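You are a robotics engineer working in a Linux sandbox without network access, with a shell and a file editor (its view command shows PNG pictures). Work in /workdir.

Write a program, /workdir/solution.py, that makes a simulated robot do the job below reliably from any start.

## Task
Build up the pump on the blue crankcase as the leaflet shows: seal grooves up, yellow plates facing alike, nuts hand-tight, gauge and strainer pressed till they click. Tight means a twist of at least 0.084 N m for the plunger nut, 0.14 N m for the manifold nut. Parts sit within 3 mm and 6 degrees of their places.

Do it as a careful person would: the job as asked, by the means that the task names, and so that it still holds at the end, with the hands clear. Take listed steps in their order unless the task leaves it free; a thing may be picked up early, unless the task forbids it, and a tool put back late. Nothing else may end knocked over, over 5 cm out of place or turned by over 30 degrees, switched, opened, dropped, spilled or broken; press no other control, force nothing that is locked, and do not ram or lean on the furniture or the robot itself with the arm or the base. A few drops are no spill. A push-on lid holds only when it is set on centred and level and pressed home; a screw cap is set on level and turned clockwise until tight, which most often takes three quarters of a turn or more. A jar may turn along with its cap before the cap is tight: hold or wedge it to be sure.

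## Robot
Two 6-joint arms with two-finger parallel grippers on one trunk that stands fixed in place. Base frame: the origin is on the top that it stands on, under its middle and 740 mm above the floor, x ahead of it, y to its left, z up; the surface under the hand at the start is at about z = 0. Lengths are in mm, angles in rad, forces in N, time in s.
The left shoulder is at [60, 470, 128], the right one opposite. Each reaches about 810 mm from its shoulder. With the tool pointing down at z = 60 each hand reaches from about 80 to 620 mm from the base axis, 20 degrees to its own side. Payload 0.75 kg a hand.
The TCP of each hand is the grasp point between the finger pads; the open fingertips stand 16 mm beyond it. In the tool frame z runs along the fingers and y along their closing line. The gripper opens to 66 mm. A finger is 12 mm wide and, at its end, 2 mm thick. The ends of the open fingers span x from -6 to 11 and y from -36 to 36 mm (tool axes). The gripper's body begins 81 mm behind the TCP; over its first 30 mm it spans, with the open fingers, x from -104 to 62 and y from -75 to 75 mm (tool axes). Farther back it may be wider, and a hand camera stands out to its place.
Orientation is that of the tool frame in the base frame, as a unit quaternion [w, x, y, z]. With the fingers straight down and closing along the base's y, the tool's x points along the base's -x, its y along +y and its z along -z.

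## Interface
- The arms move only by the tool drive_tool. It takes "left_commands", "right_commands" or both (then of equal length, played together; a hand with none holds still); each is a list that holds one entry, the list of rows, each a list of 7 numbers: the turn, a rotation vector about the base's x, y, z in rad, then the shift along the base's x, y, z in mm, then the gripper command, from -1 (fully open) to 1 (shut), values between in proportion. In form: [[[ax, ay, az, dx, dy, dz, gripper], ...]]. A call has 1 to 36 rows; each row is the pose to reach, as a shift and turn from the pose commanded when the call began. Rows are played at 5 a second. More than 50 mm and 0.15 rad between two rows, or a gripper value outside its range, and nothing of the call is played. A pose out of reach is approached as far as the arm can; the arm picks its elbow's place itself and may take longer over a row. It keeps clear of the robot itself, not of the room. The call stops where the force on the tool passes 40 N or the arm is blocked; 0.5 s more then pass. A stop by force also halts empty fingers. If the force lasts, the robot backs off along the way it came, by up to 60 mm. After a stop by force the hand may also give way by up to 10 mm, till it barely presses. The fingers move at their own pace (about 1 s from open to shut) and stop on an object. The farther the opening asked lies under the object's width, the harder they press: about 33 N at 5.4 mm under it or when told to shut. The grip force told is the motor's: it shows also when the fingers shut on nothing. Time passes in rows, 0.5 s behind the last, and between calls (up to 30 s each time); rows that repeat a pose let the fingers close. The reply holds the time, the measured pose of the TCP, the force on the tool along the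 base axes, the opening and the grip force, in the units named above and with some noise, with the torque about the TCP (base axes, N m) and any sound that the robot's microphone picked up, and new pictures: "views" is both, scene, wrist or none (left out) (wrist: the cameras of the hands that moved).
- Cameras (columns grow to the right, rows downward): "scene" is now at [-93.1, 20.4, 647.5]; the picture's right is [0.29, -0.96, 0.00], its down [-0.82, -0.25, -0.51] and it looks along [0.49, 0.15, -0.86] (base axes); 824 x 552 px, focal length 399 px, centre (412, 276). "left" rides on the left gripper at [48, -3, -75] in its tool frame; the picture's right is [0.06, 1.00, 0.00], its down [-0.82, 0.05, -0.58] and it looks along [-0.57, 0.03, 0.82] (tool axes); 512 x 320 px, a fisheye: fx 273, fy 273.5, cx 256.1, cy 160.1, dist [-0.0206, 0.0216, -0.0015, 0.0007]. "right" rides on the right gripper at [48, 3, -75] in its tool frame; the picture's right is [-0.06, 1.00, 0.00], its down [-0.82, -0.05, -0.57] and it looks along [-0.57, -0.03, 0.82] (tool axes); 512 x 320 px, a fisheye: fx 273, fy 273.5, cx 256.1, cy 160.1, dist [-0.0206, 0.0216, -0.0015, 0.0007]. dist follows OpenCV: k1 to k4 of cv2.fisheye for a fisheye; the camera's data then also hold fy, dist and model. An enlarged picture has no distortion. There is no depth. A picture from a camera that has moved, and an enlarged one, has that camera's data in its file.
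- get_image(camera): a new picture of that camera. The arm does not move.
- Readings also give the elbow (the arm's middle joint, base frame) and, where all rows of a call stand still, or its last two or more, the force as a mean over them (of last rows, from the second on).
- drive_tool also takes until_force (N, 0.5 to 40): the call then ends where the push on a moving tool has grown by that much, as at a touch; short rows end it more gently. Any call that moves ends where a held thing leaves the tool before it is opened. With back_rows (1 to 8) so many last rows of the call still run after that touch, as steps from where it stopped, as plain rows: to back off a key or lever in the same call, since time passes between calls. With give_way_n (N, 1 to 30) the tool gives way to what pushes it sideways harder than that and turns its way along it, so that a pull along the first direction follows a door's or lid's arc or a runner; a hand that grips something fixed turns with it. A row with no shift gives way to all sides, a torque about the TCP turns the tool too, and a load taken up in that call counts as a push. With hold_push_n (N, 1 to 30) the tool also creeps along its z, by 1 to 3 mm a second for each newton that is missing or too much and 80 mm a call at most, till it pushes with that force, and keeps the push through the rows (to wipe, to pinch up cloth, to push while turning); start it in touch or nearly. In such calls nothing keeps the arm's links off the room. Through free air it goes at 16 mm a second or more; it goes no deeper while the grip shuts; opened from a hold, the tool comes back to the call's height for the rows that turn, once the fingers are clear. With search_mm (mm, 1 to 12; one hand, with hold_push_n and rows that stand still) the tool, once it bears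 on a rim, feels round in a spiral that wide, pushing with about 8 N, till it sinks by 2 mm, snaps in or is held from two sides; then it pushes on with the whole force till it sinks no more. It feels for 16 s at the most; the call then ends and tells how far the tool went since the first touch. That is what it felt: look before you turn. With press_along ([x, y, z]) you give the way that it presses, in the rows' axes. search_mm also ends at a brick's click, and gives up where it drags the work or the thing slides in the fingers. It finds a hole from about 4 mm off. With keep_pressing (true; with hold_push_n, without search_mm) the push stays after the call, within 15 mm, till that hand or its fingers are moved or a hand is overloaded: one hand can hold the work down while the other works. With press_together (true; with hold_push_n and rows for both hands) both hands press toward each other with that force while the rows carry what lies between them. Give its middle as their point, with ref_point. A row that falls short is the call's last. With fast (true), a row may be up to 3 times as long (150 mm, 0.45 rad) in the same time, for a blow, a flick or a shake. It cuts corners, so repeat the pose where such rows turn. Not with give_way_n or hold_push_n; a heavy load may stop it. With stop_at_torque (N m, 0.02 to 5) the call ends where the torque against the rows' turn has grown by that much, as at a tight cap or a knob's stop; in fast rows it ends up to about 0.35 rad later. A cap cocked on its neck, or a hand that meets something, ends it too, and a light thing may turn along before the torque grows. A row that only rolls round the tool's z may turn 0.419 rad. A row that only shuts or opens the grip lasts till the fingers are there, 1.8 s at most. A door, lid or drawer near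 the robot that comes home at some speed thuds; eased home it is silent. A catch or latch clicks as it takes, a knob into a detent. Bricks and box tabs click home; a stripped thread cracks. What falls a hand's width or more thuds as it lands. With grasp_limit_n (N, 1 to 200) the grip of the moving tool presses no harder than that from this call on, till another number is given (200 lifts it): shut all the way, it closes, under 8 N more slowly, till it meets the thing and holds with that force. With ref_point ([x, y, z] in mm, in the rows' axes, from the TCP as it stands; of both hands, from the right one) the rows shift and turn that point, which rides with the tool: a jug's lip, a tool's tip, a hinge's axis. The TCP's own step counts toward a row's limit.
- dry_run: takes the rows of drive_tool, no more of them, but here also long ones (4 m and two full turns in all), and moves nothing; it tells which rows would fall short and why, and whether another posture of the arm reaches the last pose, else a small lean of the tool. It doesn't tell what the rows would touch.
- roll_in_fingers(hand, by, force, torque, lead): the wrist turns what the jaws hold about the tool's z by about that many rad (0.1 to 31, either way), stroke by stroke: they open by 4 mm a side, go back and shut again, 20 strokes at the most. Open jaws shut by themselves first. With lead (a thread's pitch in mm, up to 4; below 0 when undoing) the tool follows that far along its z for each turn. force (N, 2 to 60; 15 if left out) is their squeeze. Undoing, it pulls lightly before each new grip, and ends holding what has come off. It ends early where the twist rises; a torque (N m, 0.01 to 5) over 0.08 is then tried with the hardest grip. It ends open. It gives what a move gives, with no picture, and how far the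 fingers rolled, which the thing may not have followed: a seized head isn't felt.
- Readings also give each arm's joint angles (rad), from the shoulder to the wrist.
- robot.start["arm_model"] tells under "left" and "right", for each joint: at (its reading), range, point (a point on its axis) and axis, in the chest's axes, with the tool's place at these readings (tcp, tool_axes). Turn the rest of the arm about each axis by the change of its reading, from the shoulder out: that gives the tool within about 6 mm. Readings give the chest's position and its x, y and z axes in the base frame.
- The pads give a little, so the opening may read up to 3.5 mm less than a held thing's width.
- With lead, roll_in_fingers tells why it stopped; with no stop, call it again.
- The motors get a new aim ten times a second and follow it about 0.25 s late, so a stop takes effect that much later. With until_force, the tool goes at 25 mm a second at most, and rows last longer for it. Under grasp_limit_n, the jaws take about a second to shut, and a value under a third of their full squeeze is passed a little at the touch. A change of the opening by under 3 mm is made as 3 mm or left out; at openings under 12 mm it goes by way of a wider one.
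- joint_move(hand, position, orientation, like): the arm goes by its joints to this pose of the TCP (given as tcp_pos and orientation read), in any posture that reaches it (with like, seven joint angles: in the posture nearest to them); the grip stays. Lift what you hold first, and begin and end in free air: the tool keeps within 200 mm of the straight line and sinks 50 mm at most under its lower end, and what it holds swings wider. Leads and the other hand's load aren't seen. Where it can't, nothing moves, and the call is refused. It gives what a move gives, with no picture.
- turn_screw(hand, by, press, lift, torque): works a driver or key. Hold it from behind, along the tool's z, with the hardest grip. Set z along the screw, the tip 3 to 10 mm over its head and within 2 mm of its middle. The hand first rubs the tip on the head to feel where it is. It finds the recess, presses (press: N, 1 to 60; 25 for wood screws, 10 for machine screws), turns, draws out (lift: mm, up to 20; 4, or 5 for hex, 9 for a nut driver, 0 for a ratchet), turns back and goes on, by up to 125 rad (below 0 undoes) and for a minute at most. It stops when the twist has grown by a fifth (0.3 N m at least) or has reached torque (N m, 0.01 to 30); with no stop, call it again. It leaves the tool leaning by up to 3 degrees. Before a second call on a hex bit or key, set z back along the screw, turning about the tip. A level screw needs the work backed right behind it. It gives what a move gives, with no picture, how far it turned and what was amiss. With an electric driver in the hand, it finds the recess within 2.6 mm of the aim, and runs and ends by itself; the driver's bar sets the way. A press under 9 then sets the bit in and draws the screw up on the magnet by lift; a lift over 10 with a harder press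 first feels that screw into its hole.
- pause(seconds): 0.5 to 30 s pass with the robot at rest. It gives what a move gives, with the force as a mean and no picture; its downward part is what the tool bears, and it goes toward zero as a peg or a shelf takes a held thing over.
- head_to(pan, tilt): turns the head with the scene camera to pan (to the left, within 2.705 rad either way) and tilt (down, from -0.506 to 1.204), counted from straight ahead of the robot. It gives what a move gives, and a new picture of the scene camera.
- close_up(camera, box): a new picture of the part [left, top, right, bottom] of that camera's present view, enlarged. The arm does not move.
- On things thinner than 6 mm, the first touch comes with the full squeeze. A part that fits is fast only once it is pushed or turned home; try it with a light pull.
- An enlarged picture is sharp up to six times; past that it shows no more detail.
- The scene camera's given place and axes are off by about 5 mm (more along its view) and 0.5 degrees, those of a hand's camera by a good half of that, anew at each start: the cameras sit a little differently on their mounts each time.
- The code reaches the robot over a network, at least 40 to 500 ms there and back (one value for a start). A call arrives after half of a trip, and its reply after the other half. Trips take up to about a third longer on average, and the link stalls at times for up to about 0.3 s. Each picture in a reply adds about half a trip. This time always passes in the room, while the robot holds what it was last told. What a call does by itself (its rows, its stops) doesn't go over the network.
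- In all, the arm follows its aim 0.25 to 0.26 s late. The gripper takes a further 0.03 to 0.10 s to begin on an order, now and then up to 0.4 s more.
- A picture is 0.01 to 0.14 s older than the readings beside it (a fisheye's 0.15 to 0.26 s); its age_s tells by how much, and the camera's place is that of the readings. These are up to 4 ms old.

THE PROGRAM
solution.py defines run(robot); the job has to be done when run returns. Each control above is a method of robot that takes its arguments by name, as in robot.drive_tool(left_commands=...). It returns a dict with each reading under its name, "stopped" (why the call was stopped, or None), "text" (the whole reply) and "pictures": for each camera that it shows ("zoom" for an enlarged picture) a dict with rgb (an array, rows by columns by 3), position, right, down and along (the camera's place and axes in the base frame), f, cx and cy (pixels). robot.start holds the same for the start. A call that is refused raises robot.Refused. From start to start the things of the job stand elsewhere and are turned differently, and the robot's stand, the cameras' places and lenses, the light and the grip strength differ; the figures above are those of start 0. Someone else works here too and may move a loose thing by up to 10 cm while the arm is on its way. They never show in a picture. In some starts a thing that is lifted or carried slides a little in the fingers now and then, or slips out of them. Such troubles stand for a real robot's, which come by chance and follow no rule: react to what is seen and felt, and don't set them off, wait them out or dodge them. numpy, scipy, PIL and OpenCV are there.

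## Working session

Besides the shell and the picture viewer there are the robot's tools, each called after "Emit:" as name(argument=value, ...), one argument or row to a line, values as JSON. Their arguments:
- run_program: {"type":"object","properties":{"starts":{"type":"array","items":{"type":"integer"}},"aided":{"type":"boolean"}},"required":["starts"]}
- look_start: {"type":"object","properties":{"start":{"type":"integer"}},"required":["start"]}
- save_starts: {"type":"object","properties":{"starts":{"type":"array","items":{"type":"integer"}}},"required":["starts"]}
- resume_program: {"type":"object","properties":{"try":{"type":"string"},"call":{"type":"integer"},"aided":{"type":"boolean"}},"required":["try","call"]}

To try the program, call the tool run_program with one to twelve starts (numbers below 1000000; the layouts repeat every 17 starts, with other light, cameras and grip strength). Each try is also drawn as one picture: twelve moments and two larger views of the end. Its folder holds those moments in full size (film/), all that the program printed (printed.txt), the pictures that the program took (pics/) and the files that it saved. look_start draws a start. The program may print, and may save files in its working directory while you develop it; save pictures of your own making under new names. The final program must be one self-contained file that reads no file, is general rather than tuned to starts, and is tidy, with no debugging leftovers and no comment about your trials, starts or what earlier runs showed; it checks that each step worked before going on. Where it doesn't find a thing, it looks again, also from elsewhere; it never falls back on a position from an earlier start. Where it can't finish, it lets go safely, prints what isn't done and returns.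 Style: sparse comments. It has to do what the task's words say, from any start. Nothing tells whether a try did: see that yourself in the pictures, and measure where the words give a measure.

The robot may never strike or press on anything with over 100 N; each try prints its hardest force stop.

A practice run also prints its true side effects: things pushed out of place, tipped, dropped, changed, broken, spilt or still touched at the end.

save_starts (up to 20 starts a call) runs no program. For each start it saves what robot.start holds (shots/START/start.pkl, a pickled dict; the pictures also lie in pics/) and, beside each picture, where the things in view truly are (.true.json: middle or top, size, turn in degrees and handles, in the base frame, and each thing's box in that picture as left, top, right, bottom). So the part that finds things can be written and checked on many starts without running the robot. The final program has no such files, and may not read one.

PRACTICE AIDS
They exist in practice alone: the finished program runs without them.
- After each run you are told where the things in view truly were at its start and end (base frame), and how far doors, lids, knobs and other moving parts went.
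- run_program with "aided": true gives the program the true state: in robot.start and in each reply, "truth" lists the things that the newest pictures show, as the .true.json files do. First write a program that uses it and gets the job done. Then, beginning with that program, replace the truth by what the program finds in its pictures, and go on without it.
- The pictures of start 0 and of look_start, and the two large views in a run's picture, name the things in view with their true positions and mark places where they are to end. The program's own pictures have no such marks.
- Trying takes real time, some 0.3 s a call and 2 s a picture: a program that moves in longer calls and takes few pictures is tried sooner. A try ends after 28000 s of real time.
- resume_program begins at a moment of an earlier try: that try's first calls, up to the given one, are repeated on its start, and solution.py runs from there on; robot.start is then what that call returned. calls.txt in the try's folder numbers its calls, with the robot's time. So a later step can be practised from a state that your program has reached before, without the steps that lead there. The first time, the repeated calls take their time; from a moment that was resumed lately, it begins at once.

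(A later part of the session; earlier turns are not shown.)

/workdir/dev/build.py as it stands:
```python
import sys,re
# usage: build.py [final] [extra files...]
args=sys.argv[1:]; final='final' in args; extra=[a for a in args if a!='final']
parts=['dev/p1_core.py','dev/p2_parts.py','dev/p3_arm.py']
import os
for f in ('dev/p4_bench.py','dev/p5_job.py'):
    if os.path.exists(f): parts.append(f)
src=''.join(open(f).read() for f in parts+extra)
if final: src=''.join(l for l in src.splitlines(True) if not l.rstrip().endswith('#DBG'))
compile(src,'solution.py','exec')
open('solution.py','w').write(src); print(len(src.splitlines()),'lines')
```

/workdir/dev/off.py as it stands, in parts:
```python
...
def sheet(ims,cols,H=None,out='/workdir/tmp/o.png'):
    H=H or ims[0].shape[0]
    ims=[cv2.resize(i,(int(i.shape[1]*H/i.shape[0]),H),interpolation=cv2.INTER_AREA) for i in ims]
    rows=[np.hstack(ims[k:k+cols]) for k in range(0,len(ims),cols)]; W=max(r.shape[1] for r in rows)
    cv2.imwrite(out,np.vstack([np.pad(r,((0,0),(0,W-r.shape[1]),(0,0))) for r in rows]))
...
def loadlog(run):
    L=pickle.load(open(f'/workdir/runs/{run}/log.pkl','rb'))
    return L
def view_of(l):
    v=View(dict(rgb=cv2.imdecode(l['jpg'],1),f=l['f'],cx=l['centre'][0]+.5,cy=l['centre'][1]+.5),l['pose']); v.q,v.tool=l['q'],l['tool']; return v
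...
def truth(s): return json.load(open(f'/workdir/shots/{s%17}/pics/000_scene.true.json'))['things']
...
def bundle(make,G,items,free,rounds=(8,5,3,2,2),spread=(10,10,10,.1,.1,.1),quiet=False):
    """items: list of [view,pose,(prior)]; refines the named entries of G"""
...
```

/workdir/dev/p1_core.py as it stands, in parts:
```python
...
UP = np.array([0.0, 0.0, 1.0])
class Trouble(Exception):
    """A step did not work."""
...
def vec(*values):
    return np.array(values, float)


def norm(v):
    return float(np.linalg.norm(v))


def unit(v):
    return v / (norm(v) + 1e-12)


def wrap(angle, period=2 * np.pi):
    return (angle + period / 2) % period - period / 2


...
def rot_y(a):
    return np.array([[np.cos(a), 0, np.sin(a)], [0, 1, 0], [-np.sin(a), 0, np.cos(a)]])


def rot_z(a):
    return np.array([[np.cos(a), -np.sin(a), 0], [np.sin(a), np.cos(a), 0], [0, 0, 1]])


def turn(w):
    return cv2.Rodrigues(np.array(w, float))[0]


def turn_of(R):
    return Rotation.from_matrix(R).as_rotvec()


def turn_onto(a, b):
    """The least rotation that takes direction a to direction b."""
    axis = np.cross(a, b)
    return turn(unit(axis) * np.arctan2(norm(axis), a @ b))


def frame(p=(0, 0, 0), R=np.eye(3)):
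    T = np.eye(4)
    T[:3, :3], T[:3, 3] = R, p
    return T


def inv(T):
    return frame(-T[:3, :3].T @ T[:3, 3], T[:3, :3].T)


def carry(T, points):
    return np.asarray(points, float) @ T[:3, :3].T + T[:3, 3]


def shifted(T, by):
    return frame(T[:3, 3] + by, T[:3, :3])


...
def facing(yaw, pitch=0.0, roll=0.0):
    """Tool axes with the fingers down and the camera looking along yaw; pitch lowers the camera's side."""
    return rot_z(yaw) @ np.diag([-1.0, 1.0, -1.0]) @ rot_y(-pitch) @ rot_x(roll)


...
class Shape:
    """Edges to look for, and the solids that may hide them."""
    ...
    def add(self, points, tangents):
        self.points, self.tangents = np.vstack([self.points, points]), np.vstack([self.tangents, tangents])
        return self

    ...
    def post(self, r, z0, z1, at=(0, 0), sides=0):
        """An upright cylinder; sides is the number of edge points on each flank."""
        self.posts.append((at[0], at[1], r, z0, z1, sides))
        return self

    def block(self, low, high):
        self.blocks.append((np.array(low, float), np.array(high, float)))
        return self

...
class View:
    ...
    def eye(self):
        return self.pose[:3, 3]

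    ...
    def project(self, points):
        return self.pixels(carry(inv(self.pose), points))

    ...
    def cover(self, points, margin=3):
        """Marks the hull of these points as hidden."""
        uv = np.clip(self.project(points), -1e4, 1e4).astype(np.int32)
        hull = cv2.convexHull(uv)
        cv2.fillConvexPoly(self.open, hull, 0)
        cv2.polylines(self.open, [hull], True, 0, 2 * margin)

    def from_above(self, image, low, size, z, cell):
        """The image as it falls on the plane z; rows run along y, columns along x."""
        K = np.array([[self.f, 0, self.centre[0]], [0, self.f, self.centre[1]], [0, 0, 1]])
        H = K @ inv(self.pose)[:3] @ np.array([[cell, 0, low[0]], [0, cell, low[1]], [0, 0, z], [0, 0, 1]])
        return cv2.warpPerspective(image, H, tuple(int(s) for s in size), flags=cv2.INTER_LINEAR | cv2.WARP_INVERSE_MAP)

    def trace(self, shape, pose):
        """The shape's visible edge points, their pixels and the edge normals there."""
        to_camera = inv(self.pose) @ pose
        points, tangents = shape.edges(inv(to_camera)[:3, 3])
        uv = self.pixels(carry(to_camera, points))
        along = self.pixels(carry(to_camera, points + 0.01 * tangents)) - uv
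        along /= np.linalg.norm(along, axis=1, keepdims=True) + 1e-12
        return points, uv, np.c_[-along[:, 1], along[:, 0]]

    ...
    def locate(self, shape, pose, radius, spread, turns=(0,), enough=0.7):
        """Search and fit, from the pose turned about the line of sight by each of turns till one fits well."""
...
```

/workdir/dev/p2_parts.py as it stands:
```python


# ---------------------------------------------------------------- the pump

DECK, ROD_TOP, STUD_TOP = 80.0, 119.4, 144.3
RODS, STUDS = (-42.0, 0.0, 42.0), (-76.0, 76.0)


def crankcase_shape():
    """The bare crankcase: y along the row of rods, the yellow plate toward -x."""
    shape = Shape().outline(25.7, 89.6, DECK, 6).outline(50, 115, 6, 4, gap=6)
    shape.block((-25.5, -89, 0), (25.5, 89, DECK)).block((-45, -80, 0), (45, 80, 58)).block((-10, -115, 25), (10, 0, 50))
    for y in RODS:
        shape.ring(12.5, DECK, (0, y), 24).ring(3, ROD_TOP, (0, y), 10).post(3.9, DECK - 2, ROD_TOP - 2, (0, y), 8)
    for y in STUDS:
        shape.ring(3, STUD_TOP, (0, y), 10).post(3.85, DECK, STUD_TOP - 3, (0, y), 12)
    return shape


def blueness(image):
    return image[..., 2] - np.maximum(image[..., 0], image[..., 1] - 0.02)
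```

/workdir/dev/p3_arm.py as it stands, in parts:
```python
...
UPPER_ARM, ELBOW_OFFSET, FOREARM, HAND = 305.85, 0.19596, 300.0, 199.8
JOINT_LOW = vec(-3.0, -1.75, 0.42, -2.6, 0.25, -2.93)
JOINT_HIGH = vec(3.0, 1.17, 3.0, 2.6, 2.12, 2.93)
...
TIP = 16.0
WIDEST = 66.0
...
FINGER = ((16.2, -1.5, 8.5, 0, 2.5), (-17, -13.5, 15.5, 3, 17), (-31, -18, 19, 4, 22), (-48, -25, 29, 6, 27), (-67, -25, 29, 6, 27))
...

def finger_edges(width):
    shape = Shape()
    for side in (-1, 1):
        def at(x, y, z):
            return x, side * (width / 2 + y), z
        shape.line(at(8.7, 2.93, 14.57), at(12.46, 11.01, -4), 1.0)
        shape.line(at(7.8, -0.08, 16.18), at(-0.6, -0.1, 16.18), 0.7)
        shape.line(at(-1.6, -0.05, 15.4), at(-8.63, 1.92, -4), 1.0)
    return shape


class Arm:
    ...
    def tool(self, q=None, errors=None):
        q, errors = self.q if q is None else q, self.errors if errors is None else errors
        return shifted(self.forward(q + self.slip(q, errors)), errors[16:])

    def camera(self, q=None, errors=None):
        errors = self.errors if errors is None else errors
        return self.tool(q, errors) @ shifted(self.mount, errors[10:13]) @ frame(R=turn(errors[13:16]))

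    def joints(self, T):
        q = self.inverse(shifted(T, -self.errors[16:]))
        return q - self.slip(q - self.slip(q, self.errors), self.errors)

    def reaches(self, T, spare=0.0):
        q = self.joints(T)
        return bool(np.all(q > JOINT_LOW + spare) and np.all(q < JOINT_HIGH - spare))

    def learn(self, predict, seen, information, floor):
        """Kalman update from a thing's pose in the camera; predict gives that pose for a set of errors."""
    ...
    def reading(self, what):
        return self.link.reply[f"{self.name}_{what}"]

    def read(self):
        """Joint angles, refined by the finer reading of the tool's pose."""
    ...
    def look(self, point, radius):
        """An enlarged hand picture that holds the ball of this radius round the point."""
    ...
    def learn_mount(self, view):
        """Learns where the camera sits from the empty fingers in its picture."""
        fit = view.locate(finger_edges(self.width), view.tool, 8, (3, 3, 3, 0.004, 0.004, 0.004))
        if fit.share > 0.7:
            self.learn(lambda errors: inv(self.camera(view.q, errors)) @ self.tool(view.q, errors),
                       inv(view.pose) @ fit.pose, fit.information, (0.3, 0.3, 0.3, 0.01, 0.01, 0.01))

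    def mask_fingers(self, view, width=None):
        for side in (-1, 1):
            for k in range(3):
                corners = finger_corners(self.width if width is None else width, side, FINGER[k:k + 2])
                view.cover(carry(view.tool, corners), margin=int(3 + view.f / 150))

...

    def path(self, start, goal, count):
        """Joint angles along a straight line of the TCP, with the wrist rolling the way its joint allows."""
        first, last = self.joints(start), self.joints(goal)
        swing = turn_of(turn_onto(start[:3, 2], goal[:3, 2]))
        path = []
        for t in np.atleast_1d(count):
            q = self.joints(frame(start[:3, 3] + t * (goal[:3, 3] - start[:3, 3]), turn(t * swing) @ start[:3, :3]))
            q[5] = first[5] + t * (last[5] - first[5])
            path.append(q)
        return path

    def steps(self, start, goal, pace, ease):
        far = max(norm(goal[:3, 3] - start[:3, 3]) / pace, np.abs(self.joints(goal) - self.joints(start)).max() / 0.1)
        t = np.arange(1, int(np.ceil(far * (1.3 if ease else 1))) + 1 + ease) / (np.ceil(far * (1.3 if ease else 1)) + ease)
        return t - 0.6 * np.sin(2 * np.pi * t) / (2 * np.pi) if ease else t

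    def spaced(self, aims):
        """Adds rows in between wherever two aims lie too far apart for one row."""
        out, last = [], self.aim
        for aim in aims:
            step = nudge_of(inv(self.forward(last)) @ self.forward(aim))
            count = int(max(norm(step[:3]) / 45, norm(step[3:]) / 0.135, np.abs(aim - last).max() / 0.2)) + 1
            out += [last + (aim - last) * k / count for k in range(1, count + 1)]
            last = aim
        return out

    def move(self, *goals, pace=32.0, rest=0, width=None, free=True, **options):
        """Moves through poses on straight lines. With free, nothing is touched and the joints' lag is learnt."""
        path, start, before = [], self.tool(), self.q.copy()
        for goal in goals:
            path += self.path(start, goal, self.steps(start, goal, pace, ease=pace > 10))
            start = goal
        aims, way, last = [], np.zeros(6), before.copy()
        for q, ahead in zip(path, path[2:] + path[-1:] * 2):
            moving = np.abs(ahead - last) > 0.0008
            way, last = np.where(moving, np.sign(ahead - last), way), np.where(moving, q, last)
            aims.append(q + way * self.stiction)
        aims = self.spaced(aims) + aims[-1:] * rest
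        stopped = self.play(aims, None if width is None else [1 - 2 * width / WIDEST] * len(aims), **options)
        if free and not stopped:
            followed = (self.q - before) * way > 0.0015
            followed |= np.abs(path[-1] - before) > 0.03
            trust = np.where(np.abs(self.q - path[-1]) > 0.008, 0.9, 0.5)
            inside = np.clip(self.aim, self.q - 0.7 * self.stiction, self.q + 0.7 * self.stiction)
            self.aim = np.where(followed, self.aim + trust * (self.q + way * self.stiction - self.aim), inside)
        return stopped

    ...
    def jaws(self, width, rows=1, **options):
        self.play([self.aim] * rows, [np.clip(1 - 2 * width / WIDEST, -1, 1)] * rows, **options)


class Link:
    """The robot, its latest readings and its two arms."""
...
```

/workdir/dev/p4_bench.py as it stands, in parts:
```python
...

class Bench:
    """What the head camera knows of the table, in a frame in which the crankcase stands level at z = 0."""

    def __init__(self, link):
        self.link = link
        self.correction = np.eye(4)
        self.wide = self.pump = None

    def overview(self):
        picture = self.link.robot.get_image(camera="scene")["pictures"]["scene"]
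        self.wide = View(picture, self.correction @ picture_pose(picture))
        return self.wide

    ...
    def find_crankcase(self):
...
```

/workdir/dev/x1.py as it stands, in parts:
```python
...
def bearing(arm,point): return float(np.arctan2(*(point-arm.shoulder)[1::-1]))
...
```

View /workdir/tmp/o.png

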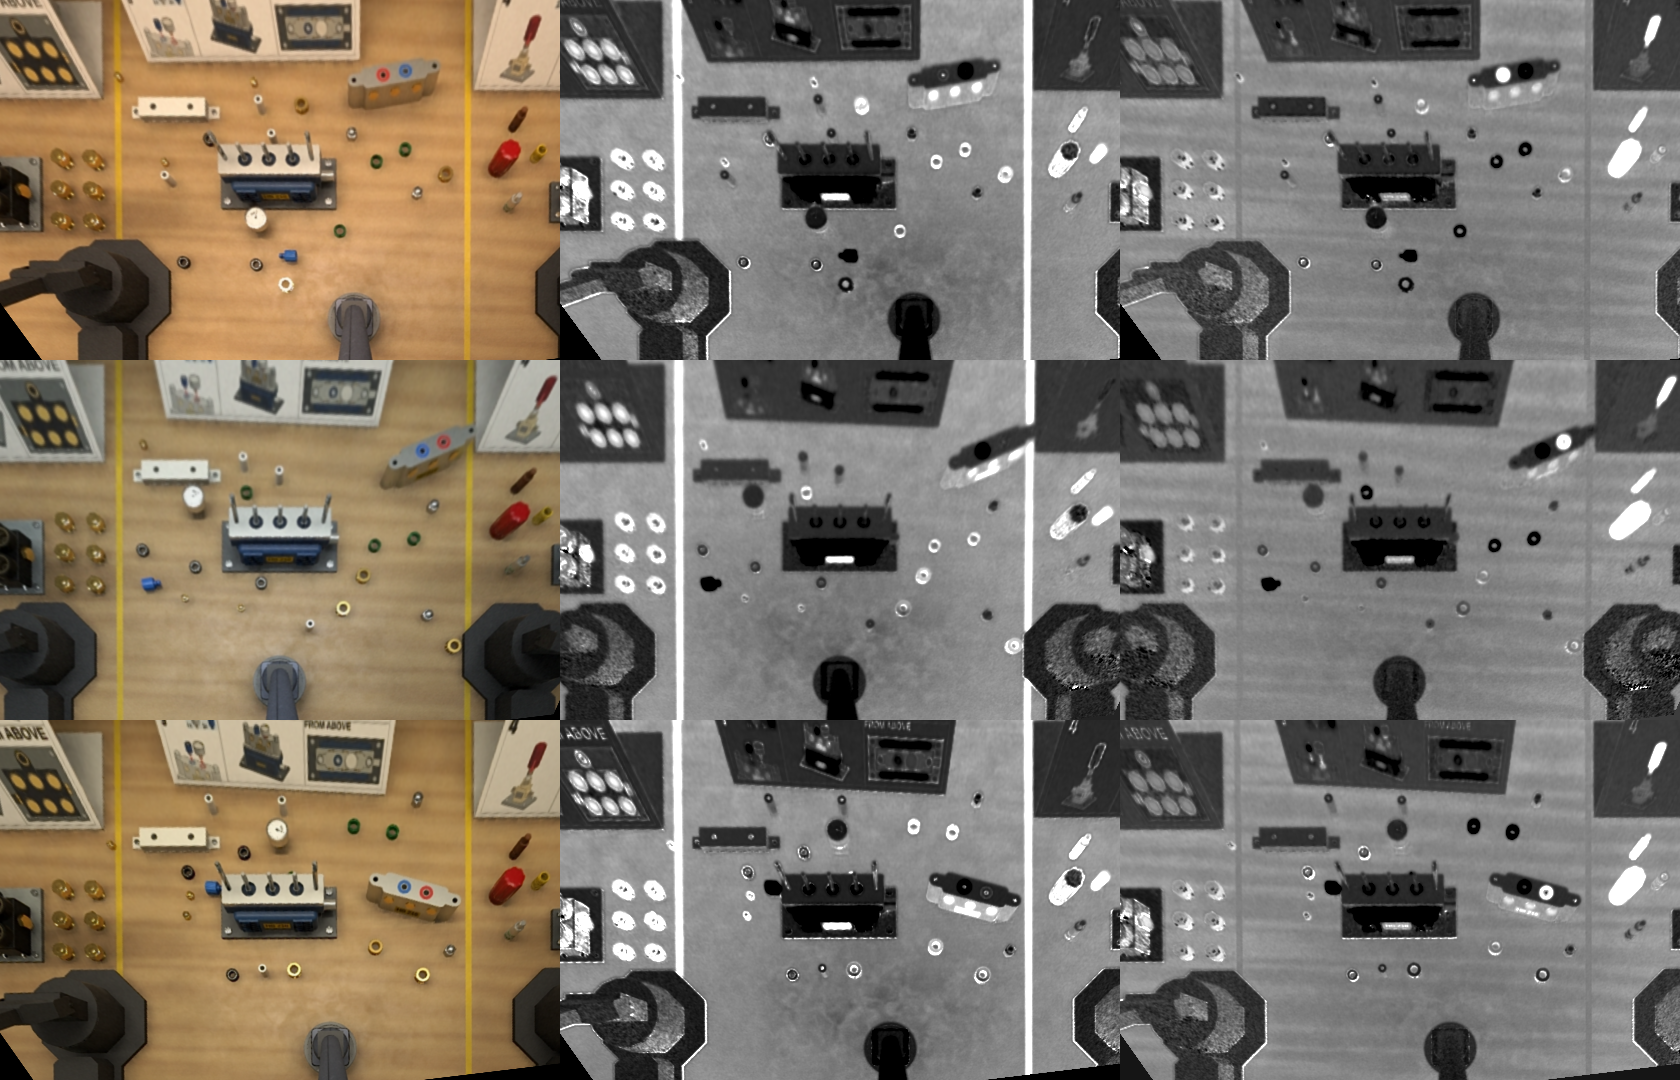

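```bash
cd /workdir
python - <<'EOF'
s=open('dev/p3_arm.py').read()
a=s.index("    def path(self"); b=s.index("    def spaced(self")
s=s[:a]+'''    def bearing(self, point):
        return float(np.arctan2(point[1] - self.shoulder[1], point[0] - self.shoulder[0]))

    def leant(self, T, spare=0.05):
        """The pose, with the hand leant toward the shoulder as far as it takes to reach it; else None."""
        axis = rot_z(self.bearing(T[:3, 3]))[:, 1]
        for lean in np.arange(0, 1.2, 0.06):
            for sign in (-1, 1):
                pose = frame(T[:3, 3], turn(sign * lean * axis) @ T[:3, :3])
                if self.reaches(pose, spare):
                    return pose
        return None

    def path(self, start, goal, pace):
        """Joint angles along an arc round the shoulder; the wrist rolls the way its joint allows."""
        first, last = self.joints(start), self.joints(goal)
        ways = [self.bearing(T[:3, 3]) for T in (start, goal)]
        a, b = (frame(R=rot_z(-way)) @ shifted(T, -self.shoulder) for way, T in zip(ways, (start, goal)))
        swing = turn_of(turn_onto(a[:3, 2], b[:3, 2]))
        count = max(norm(goal[:3, 3] - start[:3, 3]) / pace, np.abs(last - first).max() / 0.1, 1)
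        count = int(np.ceil(1.3 * count + 1 if pace > 10 else count))
        shares = np.arange(1, count + 1) / count
        path = []
        for t in shares - (pace > 10) * 0.6 * np.sin(2 * np.pi * shares) / (2 * np.pi):
            T = frame(a[:3, 3] + t * (b[:3, 3] - a[:3, 3]), turn(t * swing) @ a[:3, :3])
            q = self.joints(frame(self.shoulder, rot_z(ways[0] + t * (ways[1] - ways[0]))) @ T)
            path.append(np.r_[q[:5], first[5] + t * (last[5] - first[5])])
        return path

'''+s[b:]
s=s.replace("self.path(start, goal, self.steps(start, goal, pace, ease=pace > 10))","self.path(start, goal, pace)")
s=s.replace('"""Moves through poses on straight lines. With','"""Moves through poses. With')
s=s.replace('''def finger_edges(width):''','''def box_points(low, high, gap=6):
    axes = [np.linspace(a, b, int(np.ceil((b - a) / gap)) + 1) for a, b in zip(low, high)]
    grid = np.stack(np.meshgrid(*axes), -1).reshape(-1, 3)
    return grid[((grid == low) | (grid == high)).any(1)]


def finger_points(width):
    points = []
    for z in np.arange(TIP, -67, -4):
        x0, x1, y0, y1 = (np.interp(-z, [-s[0] for s in FINGER], [s[k] for s in FINGER]) for k in (1, 2, 3, 4))
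        points += [(x, side * (width / 2 + y), z) for side in (-1, 1) for x in np.linspace(x0, x1, 5) for y in (y0, y1)]
    return np.array(points)


# The rail, the body, the camera, the bracket opposite it, and the wrist.
HAND_POINTS = np.vstack([
    box_points((-16, -75, -95), (21, 75, -67)), box_points((-32, -40, -110), (32, 40, -67), 9),
    box_points((30, -12, -100), (63, 12, -70)), box_points((-104, -26, -135), (-32, 26, -83), 9),
    box_points((-40, -40, -230), (40, 40, -110), 20)])


def finger_edges(width):''')
open('dev/p3_arm.py','w').write(s)

s=open('dev/p1_core.py').read()
s=s.replace('''    def trace(self, shape, pose):''','''    def tints(self, table=None):
        """Per pixel, how much redder, yellower and brighter than the wood it is; table marks where wood is expected."""
        log = np.log(cv2.GaussianBlur(self.image, (0, 0), 0.5) + 0.02)
        tints = np.dstack([log[..., 0] - log[..., 1], log[..., 1] - log[..., 2], log.mean(2)])
        sample = tints[::3, ::3][(self.open if table is None else table)[::3, ::3] > 0]
        warm = sample[(sample[:, 0] > 0.02) & (sample[:, 1] > 0.07) & (sample[:, 2] > -0.8)]
        return tints - np.median(warm if len(warm) > 50 else tints.reshape(-1, 3), axis=0)

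    def trace(self, shape, pose):''')
open('dev/p1_core.py','w').write(s)

s=open('dev/p2_parts.py').read()
a=s.index("def blueness")
s=s[:a]+'''def unlike_wood(tints):
    red, yellow, bright = np.moveaxis(tints, -1, 0)
    return (np.abs(red) > 0.045) | (np.abs(yellow) > 0.075) | (bright < -0.42)


'''+s[a:]
open('dev/p2_parts.py','w').write(s)

s=open('dev/p4_bench.py').read()
s=s.replace('''class Bench:''','''def robot_shape():
    shape = Shape().post(54, 0, 12).post(47, 0, 62)
    for x in (0, -20, -40, -60, -80):
        shape.post(24, 0, 400, (x, 0))
    for y in (-470, 470):
        shape.post(112, 0, 24, (60, y)).post(72, 0, 170, (60, y)).block((-150, y - 55, 0), (0, y + 55, 80))
    return shape


def solids(shape, pose):
    """For each solid of a shape, the corners of its foot and of its top."""
    circle = np.c_[np.cos(np.arange(16) * np.pi / 8), np.sin(np.arange(16) * np.pi / 8)]
    outlines = [(circle * r + (x, y), z0, z1) for x, y, r, z0, z1, _ in shape.posts]
    outlines += [(np.array([(a[0], b[1]) for a in (low, high) for b in (low, high)]), low[2], high[2])
                 for low, high in shape.blocks]
    return [carry(pose, [(x, y, z) for x, y in outline for z in (z0, z1)]) for outline, z0, z1 in outlines]


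class Relief:
    """The height of what stands on each cell of the table."""
    LOW, SIZE, CELL, LAYER, CEILING = vec(-160, -800), (470, 800), 2.0, 4.0, 244.0

    def __init__(self, heights):
        self.heights, self.distances = heights, {}

    @classmethod
    def cells(cls, points):
        return np.round((points[..., :2] - cls.LOW) / cls.CELL).astype(np.int32)

    def plus(self, things):
        """With these shapes, each at its pose, standing on it too."""
        heights = self.heights.copy()
        for corners in sorted((c for shape, pose in things for c in solids(shape, pose)), key=lambda c: c[:, 2].max()):
            cv2.fillConvexPoly(heights, cv2.convexHull(self.cells(corners)), float(corners[:, 2].max()))
        return Relief(np.maximum(heights, self.heights))

    def clearance(self, points):
        """The least level distance from these points to anything that stands higher than they are."""
        columns, rows = np.clip(self.cells(points), 0, np.array(self.SIZE) - 1).T
        layers = np.clip(points[:, 2] / self.LAYER, 0, self.CEILING / self.LAYER).astype(int)
        least = np.inf
        for layer in np.unique(layers):
            if layer not in self.distances:
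                free = (self.heights <= layer * self.LAYER).astype(np.uint8)
                level = cv2.distanceTransform(free, cv2.DIST_L2, 5) - cv2.distanceTransform(1 - free, cv2.DIST_L2, 3)
                self.distances[layer] = np.clip(level * self.CELL - 1, -100, 100).astype(np.int8)
            chosen = layers == layer
            least = min(least, self.distances[layer][rows[chosen], columns[chosen]].min())
        return float(least)

    def room(self, arm, T, width, headroom=0.0, load=None):
        """The clearance of the hand, the forearm and the load at this pose."""
        fingers = finger_points(width) if load is None else np.vstack([finger_points(width), load])
        q = arm.joints(T)
        back = -rot_z(arm.sign * q[0]) @ rot_y(q[1] + q[2])[:, 2]
        forearm = carry(T, (0, 0, -HAND)) + np.arange(0, 150, 15)[:, None] * back - 35 * UP
        return self.clearance(np.vstack([carry(T, fingers), carry(T, HAND_POINTS) - 6 * UP, forearm]) - headroom * UP)


class Bench:''')
s+='''
    def map_strangers(self, things):
        """A relief of all but these things: each cell as high as the head camera's outlines allow."""
        view = self.overview()
        table = np.zeros_like(view.open)
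        corners = carry(self.pump, [(x, y, 0) for x in (-220, 200) for y in (-280, 280)])
        cv2.fillConvexPoly(table, cv2.convexHull(view.project(corners).astype(np.int32)), 1)
        tints = view.tints(table)
        taken = unlike_wood(tints).astype(np.uint8)
        count, labels, boxes, _ = cv2.connectedComponentsWithStats((tints[..., 1] > 0.075).astype(np.uint8))
        for label in range(1, count):
            length = np.hypot(*boxes[label, 2:4])
            if length > 0.2 * view.f and boxes[label, 4] < 0.035 * view.f * length:
                taken[cv2.dilate((labels == label).astype(np.uint8), np.ones((3, 3))) > 0] = 0
        taken = cv2.morphologyEx(taken, cv2.MORPH_CLOSE, np.ones((3, 3)))
        for shape, pose in things:
            for corners in solids(shape, pose):
                view.cover(corners, margin=2)
        taken *= view.open > 0
        standing, heights = 1, 0
        for z in np.arange(0, Relief.CEILING - 4, 4.0):
            standing = standing & view.from_above(taken, Relief.LOW, Relief.SIZE, z, Relief.CELL)
            heights = heights + np.float32(4) * standing
        return Relief(heights)
'''
open('dev/p4_bench.py','w').write(s)
EOF
cat > tmp/h1.py <<'EOF'
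exec(open('dev/off.py').read())
ims=[]
for s in (0,2,5,6):
    L=loadlog(f'012_start{s}'); b=Bench(None); b.pump=L[0]['pump']; b.overview=lambda: view_of(L[0])
    th=[(crankcase_shape(),b.pump),(robot_shape(),np.eye(4))]; t=time.time()
    r=b.map_strangers(th).plus(th); print(time.time()-t)
    ims.append(cv2.applyColorMap(np.clip(np.sqrt(r.heights/250)*255,0,255).astype(np.uint8).T[::-1,::-1],cv2.COLORMAP_INFERNO))
sheet(ims,2)
EOF
python tmp/h1.py
```

```text
0.35616326332092285
0.2914118766784668
0.4179253578186035
0.25411152839660645
```

View /workdir/tmp/o.png

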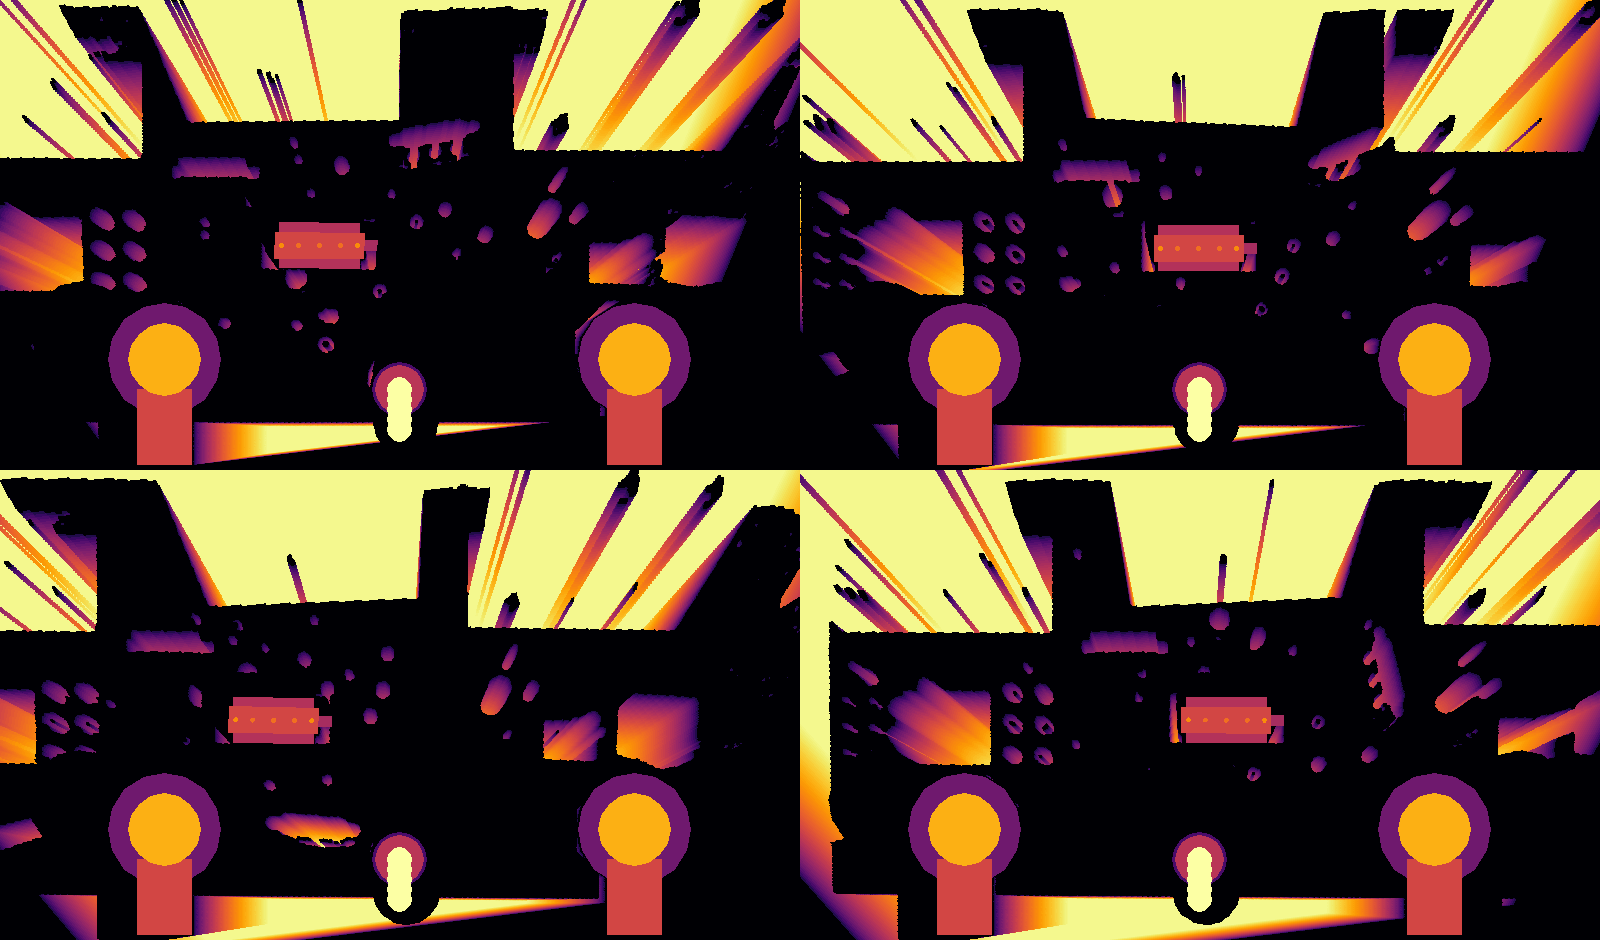

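```bash
cd /workdir && python - <<'EOF'
s=open('dev/p2_parts.py').read()
s=s.replace("""    shape.block((-25.5, -89, 0), (25.5, 89, DECK)).block((-45, -80, 0), (45, 80, 58)).block((-10, -115, 25), (10, 0, 50))
""","""    shape.block((-25.5, -89, 0), (25.5, 89, DECK)).block((-45, -80, 0), (45, 80, 58))
    shape.block((-10, -115, 25), (10, 0, 50)).block((-50, -115, 0), (50, 115, 6))
    for x in (-38, 38):
        shape.post(7, 6, 12, (x, -103)).post(7, 6, 12, (x, 103))
""")
open('dev/p2_parts.py','w').write(s)
s=open('dev/p4_bench.py').read()
s=s.replace("""        taken = cv2.morphologyEx(taken, cv2.MORPH_CLOSE, np.ones((3, 3)))
""","""        _, labels, boxes, _ = cv2.connectedComponentsWithStats(1 - cv2.morphologyEx(taken, cv2.MORPH_CLOSE, np.ones((3, 3))))
        taken = ((labels == 0) | (boxes[labels, 4] < 60)).astype(np.uint8)
""")
open('dev/p4_bench.py','w').write(s)
EOF
cat > dev/dbg.py <<'EOF'

import pickle
np.set_printoptions(precision=2, suppress=True, linewidth=200)
LOG=[]
def say(*a):
    with open('say.txt','a') as f: print(*[round(x,3) if isinstance(x,float) else x for x in a],file=f)
def keep(tag,view,**kw):
    LOG.append(dict(tag=tag,jpg=cv2.imencode('.png',view.rgb)[1],f=view.f,centre=view.centre,pose=view.pose,q=getattr(view,'q',None),tool=getattr(view,'tool',None),**kw))
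def dump(): pickle.dump(LOG,open('log.pkl','wb'))
EOF
cat > dev/p5_job.py <<'EOF'


# ---------------------------------------------------------------- getting about

# Tool yaw from the arm's bearing, pitch and roll of the views that calibrate an arm.
CALIBRATION_VIEWS = ((0, 0.1, 0), (1.5, 0, 0), (2.6, -0.2, 0), (0.7, 0.3, 0.3), (-0.7, 0.3, -0.3), (-1.5, 0, 0),
                     (0, -0.25, 0), (0, 0.5, 0))
FREE_SIGHT = unit(vec(-0.25, 0, 1))   # in the tool's axes, the middle of what the fingers leave of the picture


class Workshop:
    """Moves the arms about the bench, clear of what stands on it."""

    def __init__(self, robot):
        self.link = Link(robot)
        self.arms = self.link.arms
        self.bench = Bench(self.link)
        self.strangers = None
        self.parts = []
        self.calibrated, self.parked = set(), set()

    def pump_shape(self):
        return crankcase_shape()

    def things(self, without=None):
        origin = np.mean([arm.errors[16:] * (1, 1, 0) for arm in self.arms if arm in self.calibrated] or [0 * UP], axis=0)
        loose = [(part.shape, part.pose) for part in self.parts if part is not without]
        return [(robot_shape(), frame(origin)), (self.pump_shape(), self.bench.pump)] + loose

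    def relief(self, without=None):
        return self.strangers.plus(self.things(without))

    def route(self, arm, goal, width, load):
        """Up, across and down, at the least height that clears everything."""
        relief, start = self.relief(), arm.tool()
        best, most = None, -np.inf
        for height in np.r_[np.arange(max(start[2, 3], goal[2, 3]), 320, 20), 320]:
            above = [arm.leant(frame((T[0, 3], T[1, 3], height), T[:3, :3]), 0.0) for T in (start, goal)]
            if any(T is None for T in above):
                continue
            spare = np.inf
            for q in [arm.joints(above[0])] + arm.path(*above, 20):
                T = arm.tool(q)
                from_end = min(norm(T[:2, 3] - end[:2, 3]) for end in (start, goal))
                reachable = np.all(q > JOINT_LOW - 0.02) and np.all(q < JOINT_HIGH + 0.02)
                room = relief.room(arm, T, width, min(14, 3 + from_end / 2), load) if reachable else -100
                spare = min(spare, room - min(15, 2 + from_end / 4))
            if spare > most:
                best, most = above, spare
            if spare >= 0:
                break
        if most < -14:
            raise Trouble("no clear way for the arm")
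        return [T for T, end in zip(best, (start, goal)) if norm(T[:3, 3] - end[:3, 3]) > 1] + [goal]

    def travel(self, arm, goal, width=None, load=None, rest=0):
        for other in self.arms:
            if other is not arm:
                self.park(other)
        self.parked.discard(arm)
        stopped = arm.move(*self.route(arm, goal, max(arm.width, width or 0), load), rest=rest)
        if width is not None and abs(arm.width - width) > 1.5:
            arm.jaws(width)
        return stopped

    def park(self, arm):
        if arm not in self.parked:
            goal = frame(arm.shoulder + (200, 0, 172), facing(0))
            arm.move(*(self.route(arm, goal, arm.width, None) if self.strangers else [goal]))
            self.parked.add(arm)

    def calibrate(self, arm):
        if arm in self.calibrated:
            return
        middle = carry(self.bench.pump, (0, 0, DECK))
        way, good = arm.bearing(middle), 0
        for yaw, pitch, roll in CALIBRATION_VIEWS:
            for lean in np.arange(0, 1.2, 0.1):
                R = turn(-lean * rot_z(way)[:, 1]) @ facing(way + yaw, pitch, roll)
                sight = R @ FREE_SIGHT
                T = frame(middle - 200 * sight - R @ arm.mount[:3, 3], R)
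                T = shifted(T, -sight * max(0, (200 if good else 240) - T[2, 3]) / max(0.3, -sight[2]))
                if arm.reaches(T, 0.06):
                    self.travel(arm, T, WIDEST, rest=2)
                    view = arm.look(middle, 125)
                    arm.learn_mount(view)
                    good += self.sight_pump(arm, view, 50) is not None
                    break
        if good < 4:
            raise Trouble(f"the {arm.name} hand's camera did not find the crankcase")
        self.calibrated.add(arm)

    def sight_pump(self, arm, view, radius):
        """Finds the pump in a hand's picture, learns from it, and tells where it stands for that arm."""
        view.pose, view.tool = arm.camera(view.q), arm.tool(view.q)
        arm.mask_fingers(view)
        turns = (0, 0.04, -0.04, 0.08, -0.08, 0.12, -0.12)
        fit = view.locate(self.pump_shape(), self.bench.pump, radius, (10, 10, 10, 0.1, 0.1, 0.1), turns, 0.8)
        keep("pump", view, fit=fit.pose, share=fit.share, arm=arm.name, width=arm.width)  #DBG
        if fit.share < 0.72:
            return None
        seen = inv(view.pose) @ fit.pose
        arm.learn(lambda errors: inv(arm.camera(view.q, errors)) @ self.bench.pump, seen, fit.information,
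                  (0.3, 0.3, 0.3, 0.003, 0.003, 0.003))
        return arm.camera(view.q) @ seen

    def survey(self):
        for arm in self.arms:
            self.park(arm)
        self.bench.find_crankcase()
        self.strangers = self.bench.map_strangers(self.things())
EOF
cat > dev/x2.py <<'EOF'

def run(robot):
    try: go(robot)
    finally: dump()
class P_: pass
def go(robot):
    w=Workshop(robot); w.survey(); say(w.bench.pump[:3,3]); L,R=w.arms
    for p,r,h in (((193,194),22,48),((453,-75),0,0)):
        o=P_(); o.pose=frame((*p,0),rot_z(.17)); o.shape=Shape().post(r+8,0,h) if r else Shape().block((-25,-95,0),(25,95,55)); w.parts.append(o)
    off=vec(4,0,0)
    for arm,things in ((L,dict(oil=(118,340,5),plunger=(278,363,15),nut=(317,377,6),gauge=(193,194,25),strainer=(136,138,12),housing=(430,104,6))),(R,dict(water=(320,-45,5),cap=(258,-111,8),housing=(294,-183,6),manifold=(453,-75,40)))):
        w.calibrate(arm); say(arm.errors); rel=w.relief()
        for name,P in things.items():
            P=vec(*P)+off; big=name=='manifold'; used=[]
            for pitch in (-.25,.1,.35,.6,.8)+((.1,.35,.6) if big or name=='strainer' else ()):
                c=[]
                for yaw in np.arange(-3.1,3.1,.26):
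                    Rm=facing(yaw,pitch); T=frame(P-Rm@FREE_SIGHT*(230 if big else 150)-Rm@arm.mount[:3,3],Rm)
                    if arm.reaches(T,.05):
                        room=rel.room(arm,T,66,8); eye=carry(T,arm.mount[:3,3]); vis=rel.clearance(P+np.linspace(.3,1,20)[:,None]*(eye-P))
                        if room>10 and vis>12: c.append((min([abs(wrap(yaw-u)) for u in used]+[9]),yaw,T))
                if not c: say(name,pitch,'none'); continue
                _,yaw,T=max(c,key=lambda x:x[0]); used.append(yaw)
                w.travel(arm,T,66,rest=2); v=arm.look(P,115 if big else 38 if name in('gauge','strainer') else 28); keep(name,v,P=P,arm=arm.name,width=arm.width)
        if arm is L:
            spot=vec(200,320,0)
            for yaw,pitch,roll in ((-.8,0,0),(-.8,.25,0),(-.8,.5,0),(-.8,.75,0),(-.8,-.25,0),(-.8,-.45,0),(-.8,0,.3),(-.8,0,-.3),(.8,0,0),(-.8,0,0)):
                Rm=facing(yaw,pitch,roll); T=frame(spot-Rm@vec(3.5,0,TIP),Rm)
                w.travel(arm,shifted(T,UP*16),14); arm.move(shifted(T,-UP*6),pace=2,rest=3,free=False)
                M=arm.tool(); tip=carry(M,(3.5,0,TIP)); say('touch',yaw,pitch,roll,tip,M[2,:3],arm.width,arm.reading('wrist_force'))
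                arm.move(shifted(T,UP*25))
EOF
python dev/build.py dev/dbg.py dev/x2.py
```

```text
925 lines
```

Emit:
run_program(
  starts=[0],
)

```text
start 0: the program ran to its end; ended at 717 s after 210 calls; force stops 8, the hardest at 56 N; side effects: none; picture: runs/013_start0/film.png
truly, at the start (base frame, mm): oil seal middle [114.0, 195.0, 4.0], turned 106.0 degrees; ceramic plunger middle [358.0, 158.0, 15.0], turned -38.0 degrees; seal housing middle [74.0, 136.0, 6.0], turned 48.0 degrees; water seal middle [320.0, -45.0, 5.0], turned -178.0 degrees; oil seal middle [118.0, 340.0, 4.0], turned 164.0 degrees; ceramic plunger middle [278.0, 363.0, 15.0], turned -100.0 degrees; seal housing middle [430.0, 104.0, 6.0], turned -146.0 degrees; water seal middle [182.0, 28.0, 5.0], turned -80.0 degrees; oil seal middle [363.0, 287.0, 4.0], turned -81.0 degrees; ceramic plunger middle [422.0, 183.0, 15.0], turned 82.0 degrees; seal housing middle [294.0, -183.0, 6.0], turned 66.0 degrees; water seal middle [344.0, -103.0, 5.0], turned -30.0 degrees; pump manifold middle [453.0, -75.0, 26.0], turned 100.0 degrees; plunger nut middle [475.0, 198.0, 6.0], turned 56.0 degrees; plunger nut middle [484.0, 466.0, 6.0], turned 72.0 degrees; plunger nut middle [317.0, 377.0, 6.0], turned -56.0 degrees
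truly, at the end (base frame, mm): oil seal middle [114.0, 195.0, 4.0], turned 106.0 degrees; ceramic plunger middle [358.0, 158.0, 15.0], turned -38.0 degrees; seal housing middle [74.0, 136.0, 6.0], turned 48.0 degrees; water seal middle [320.0, -45.0, 5.0], turned -178.0 degrees; oil seal middle [118.0, 340.0, 4.0], turned 164.0 degrees; ceramic plunger middle [278.0, 363.0, 15.0], turned -100.0 degrees; seal housing middle [430.0, 104.0, 6.0], turned -146.0 degrees; water seal middle [182.0, 28.0, 5.0], turned -80.0 degrees; oil seal middle [363.0, 287.0, 4.0], turned -81.0 degrees; ceramic plunger middle [422.0, 183.0, 15.0], turned 82.0 degrees; seal housing middle [294.0, -183.0, 6.0], turned 66.0 degrees; water seal middle [344.0, -103.0, 5.0], turned -30.0 degrees; pump manifold middle [453.0, -75.0, 26.0], turned 100.0 degrees; plunger nut middle [475.0, 198.0, 6.0], turned 56.0 degrees; plunger nut middle [484.0, 466.0, 6.0], turned 72.0 degrees; plunger nut middle [317.0, 377.0, 6.0], turned -56.0 degrees
```

```bash
cd /workdir && cat runs/013_start0/say.txt; grep -v "drive_tool$\|close_up$" runs/013_start0/calls.txt | cut -c1-200| head -20; tail -32 runs/013_start0/calls.txt | tr '\n' ';'
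```

```text
[282.62 158.17   0.  ]
[ 0.01  0.01 -0.01  0.   -0.02  0.   -0.   -0.    0.    0.    3.81 -2.58 -3.61  0.    0.    0.    1.11 11.75 -1.77]
gauge -0.25 none
gauge 0.8 none
strainer -0.25 none
touch -0.8 0 0 [207.27 313.73  10.44] [-0.06  0.   -1.  ] 14.3 [-0.1, 0.9, -1.4]
touch -0.8 0.25 0 [200.55 319.79   0.15] [-0.24  0.   -0.97] 14.6 [0.7, 0.8, 0.0]
touch -0.8 0.5 0 [200.39 319.31  25.29] [-0.46 -0.01 -0.89] 14.3 [0.5, -0.1, 4.1]
touch -0.8 0.75 0 [199.71 315.69  58.17] [-0.54 -0.41 -0.73] 14.3 [2.6, -1.2, 1.9]
touch -0.8 -0.25 0 [211.7  298.66  37.8 ] [ 0.16 -0.02 -0.99] 14.3 [1.9, 2.2, 33.6]
touch -0.8 -0.45 0 [214.6  299.38  38.45] [ 0.32 -0.01 -0.95] 14.3 [2.2, -0.6, -1.7]
touch -0.8 0 0.3 [186.7  338.86   2.16] [ 0.1  -0.3  -0.95] 14.0 [-0.1, 0.1, 2.9]
touch -0.8 0 -0.3 [200.32 320.99   1.56] [ 0.    0.3  -0.95] 14.0 [0.0, 1.4, 4.9]
touch 0.8 0 0 [198.66 319.49  -1.31] [ 0.  0. -1.] 15.1 [-3.4, 0.5, 22.3]
touch -0.8 0 0 [202.   316.65  12.64] [-0.02 -0.   -1.  ] 14.3 [-0.6, 1.5, -1.1]
[ 0.    0.02 -0.   -0.    0.05 -0.02 -0.   -0.   -0.    0.   -1.34 -1.15  1.56  0.    0.    0.   16.67  3.89  0.43]
3 4.6 s head_to
4 4.7 s get_image
6 6.2 s get_image
7 6.3 s get_image
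179 610.4 s close_up;180 618.9 s drive_tool;181 620.3 s drive_tool;182 620.3 s close_up;183 628.3 s drive_tool;184 628.4 s close_up;185 636.7 s drive_tool;186 641.3 s drive_tool;187 641.3 s close_up;188 645.7 s drive_tool;189 645.7 s close_up;190 654.0 s drive_tool;191 661.0 s drive_tool;192 663.4 s drive_tool;193 663.4 s close_up;194 671.7 s drive_tool;195 674.4 s drive_tool;196 674.5 s close_up;197 680.7 s drive_tool;198 680.8 s close_up;199 689.1 s drive_tool;200 689.9 s drive_tool;201 689.9 s close_up;202 695.2 s drive_tool;203 695.3 s close_up;204 703.4 s drive_tool;205 703.4 s close_up;206 711.8 s drive_tool;207 713.1 s drive_tool;208 713.2 s close_up;209 717.2 s drive_tool;210 717.3 s close_up;
```

```bash
cd /workdir && python - <<'EOF'
exec(open('dev/off.py').read())
L=loadlog('013_start0'); ims=[]
for name in ('oil','nut','cap','gauge','strainer','manifold'):
    ls=[l for l in L if l['tag']==name][:7]
    ims+=[view_of(l).rgb[:,:,::-1] for l in ls]+[np.zeros((512,512,3),np.uint8)]*(7-len(ls))
sheet(ims,7,270)
EOF
```

```text
(no output)
```

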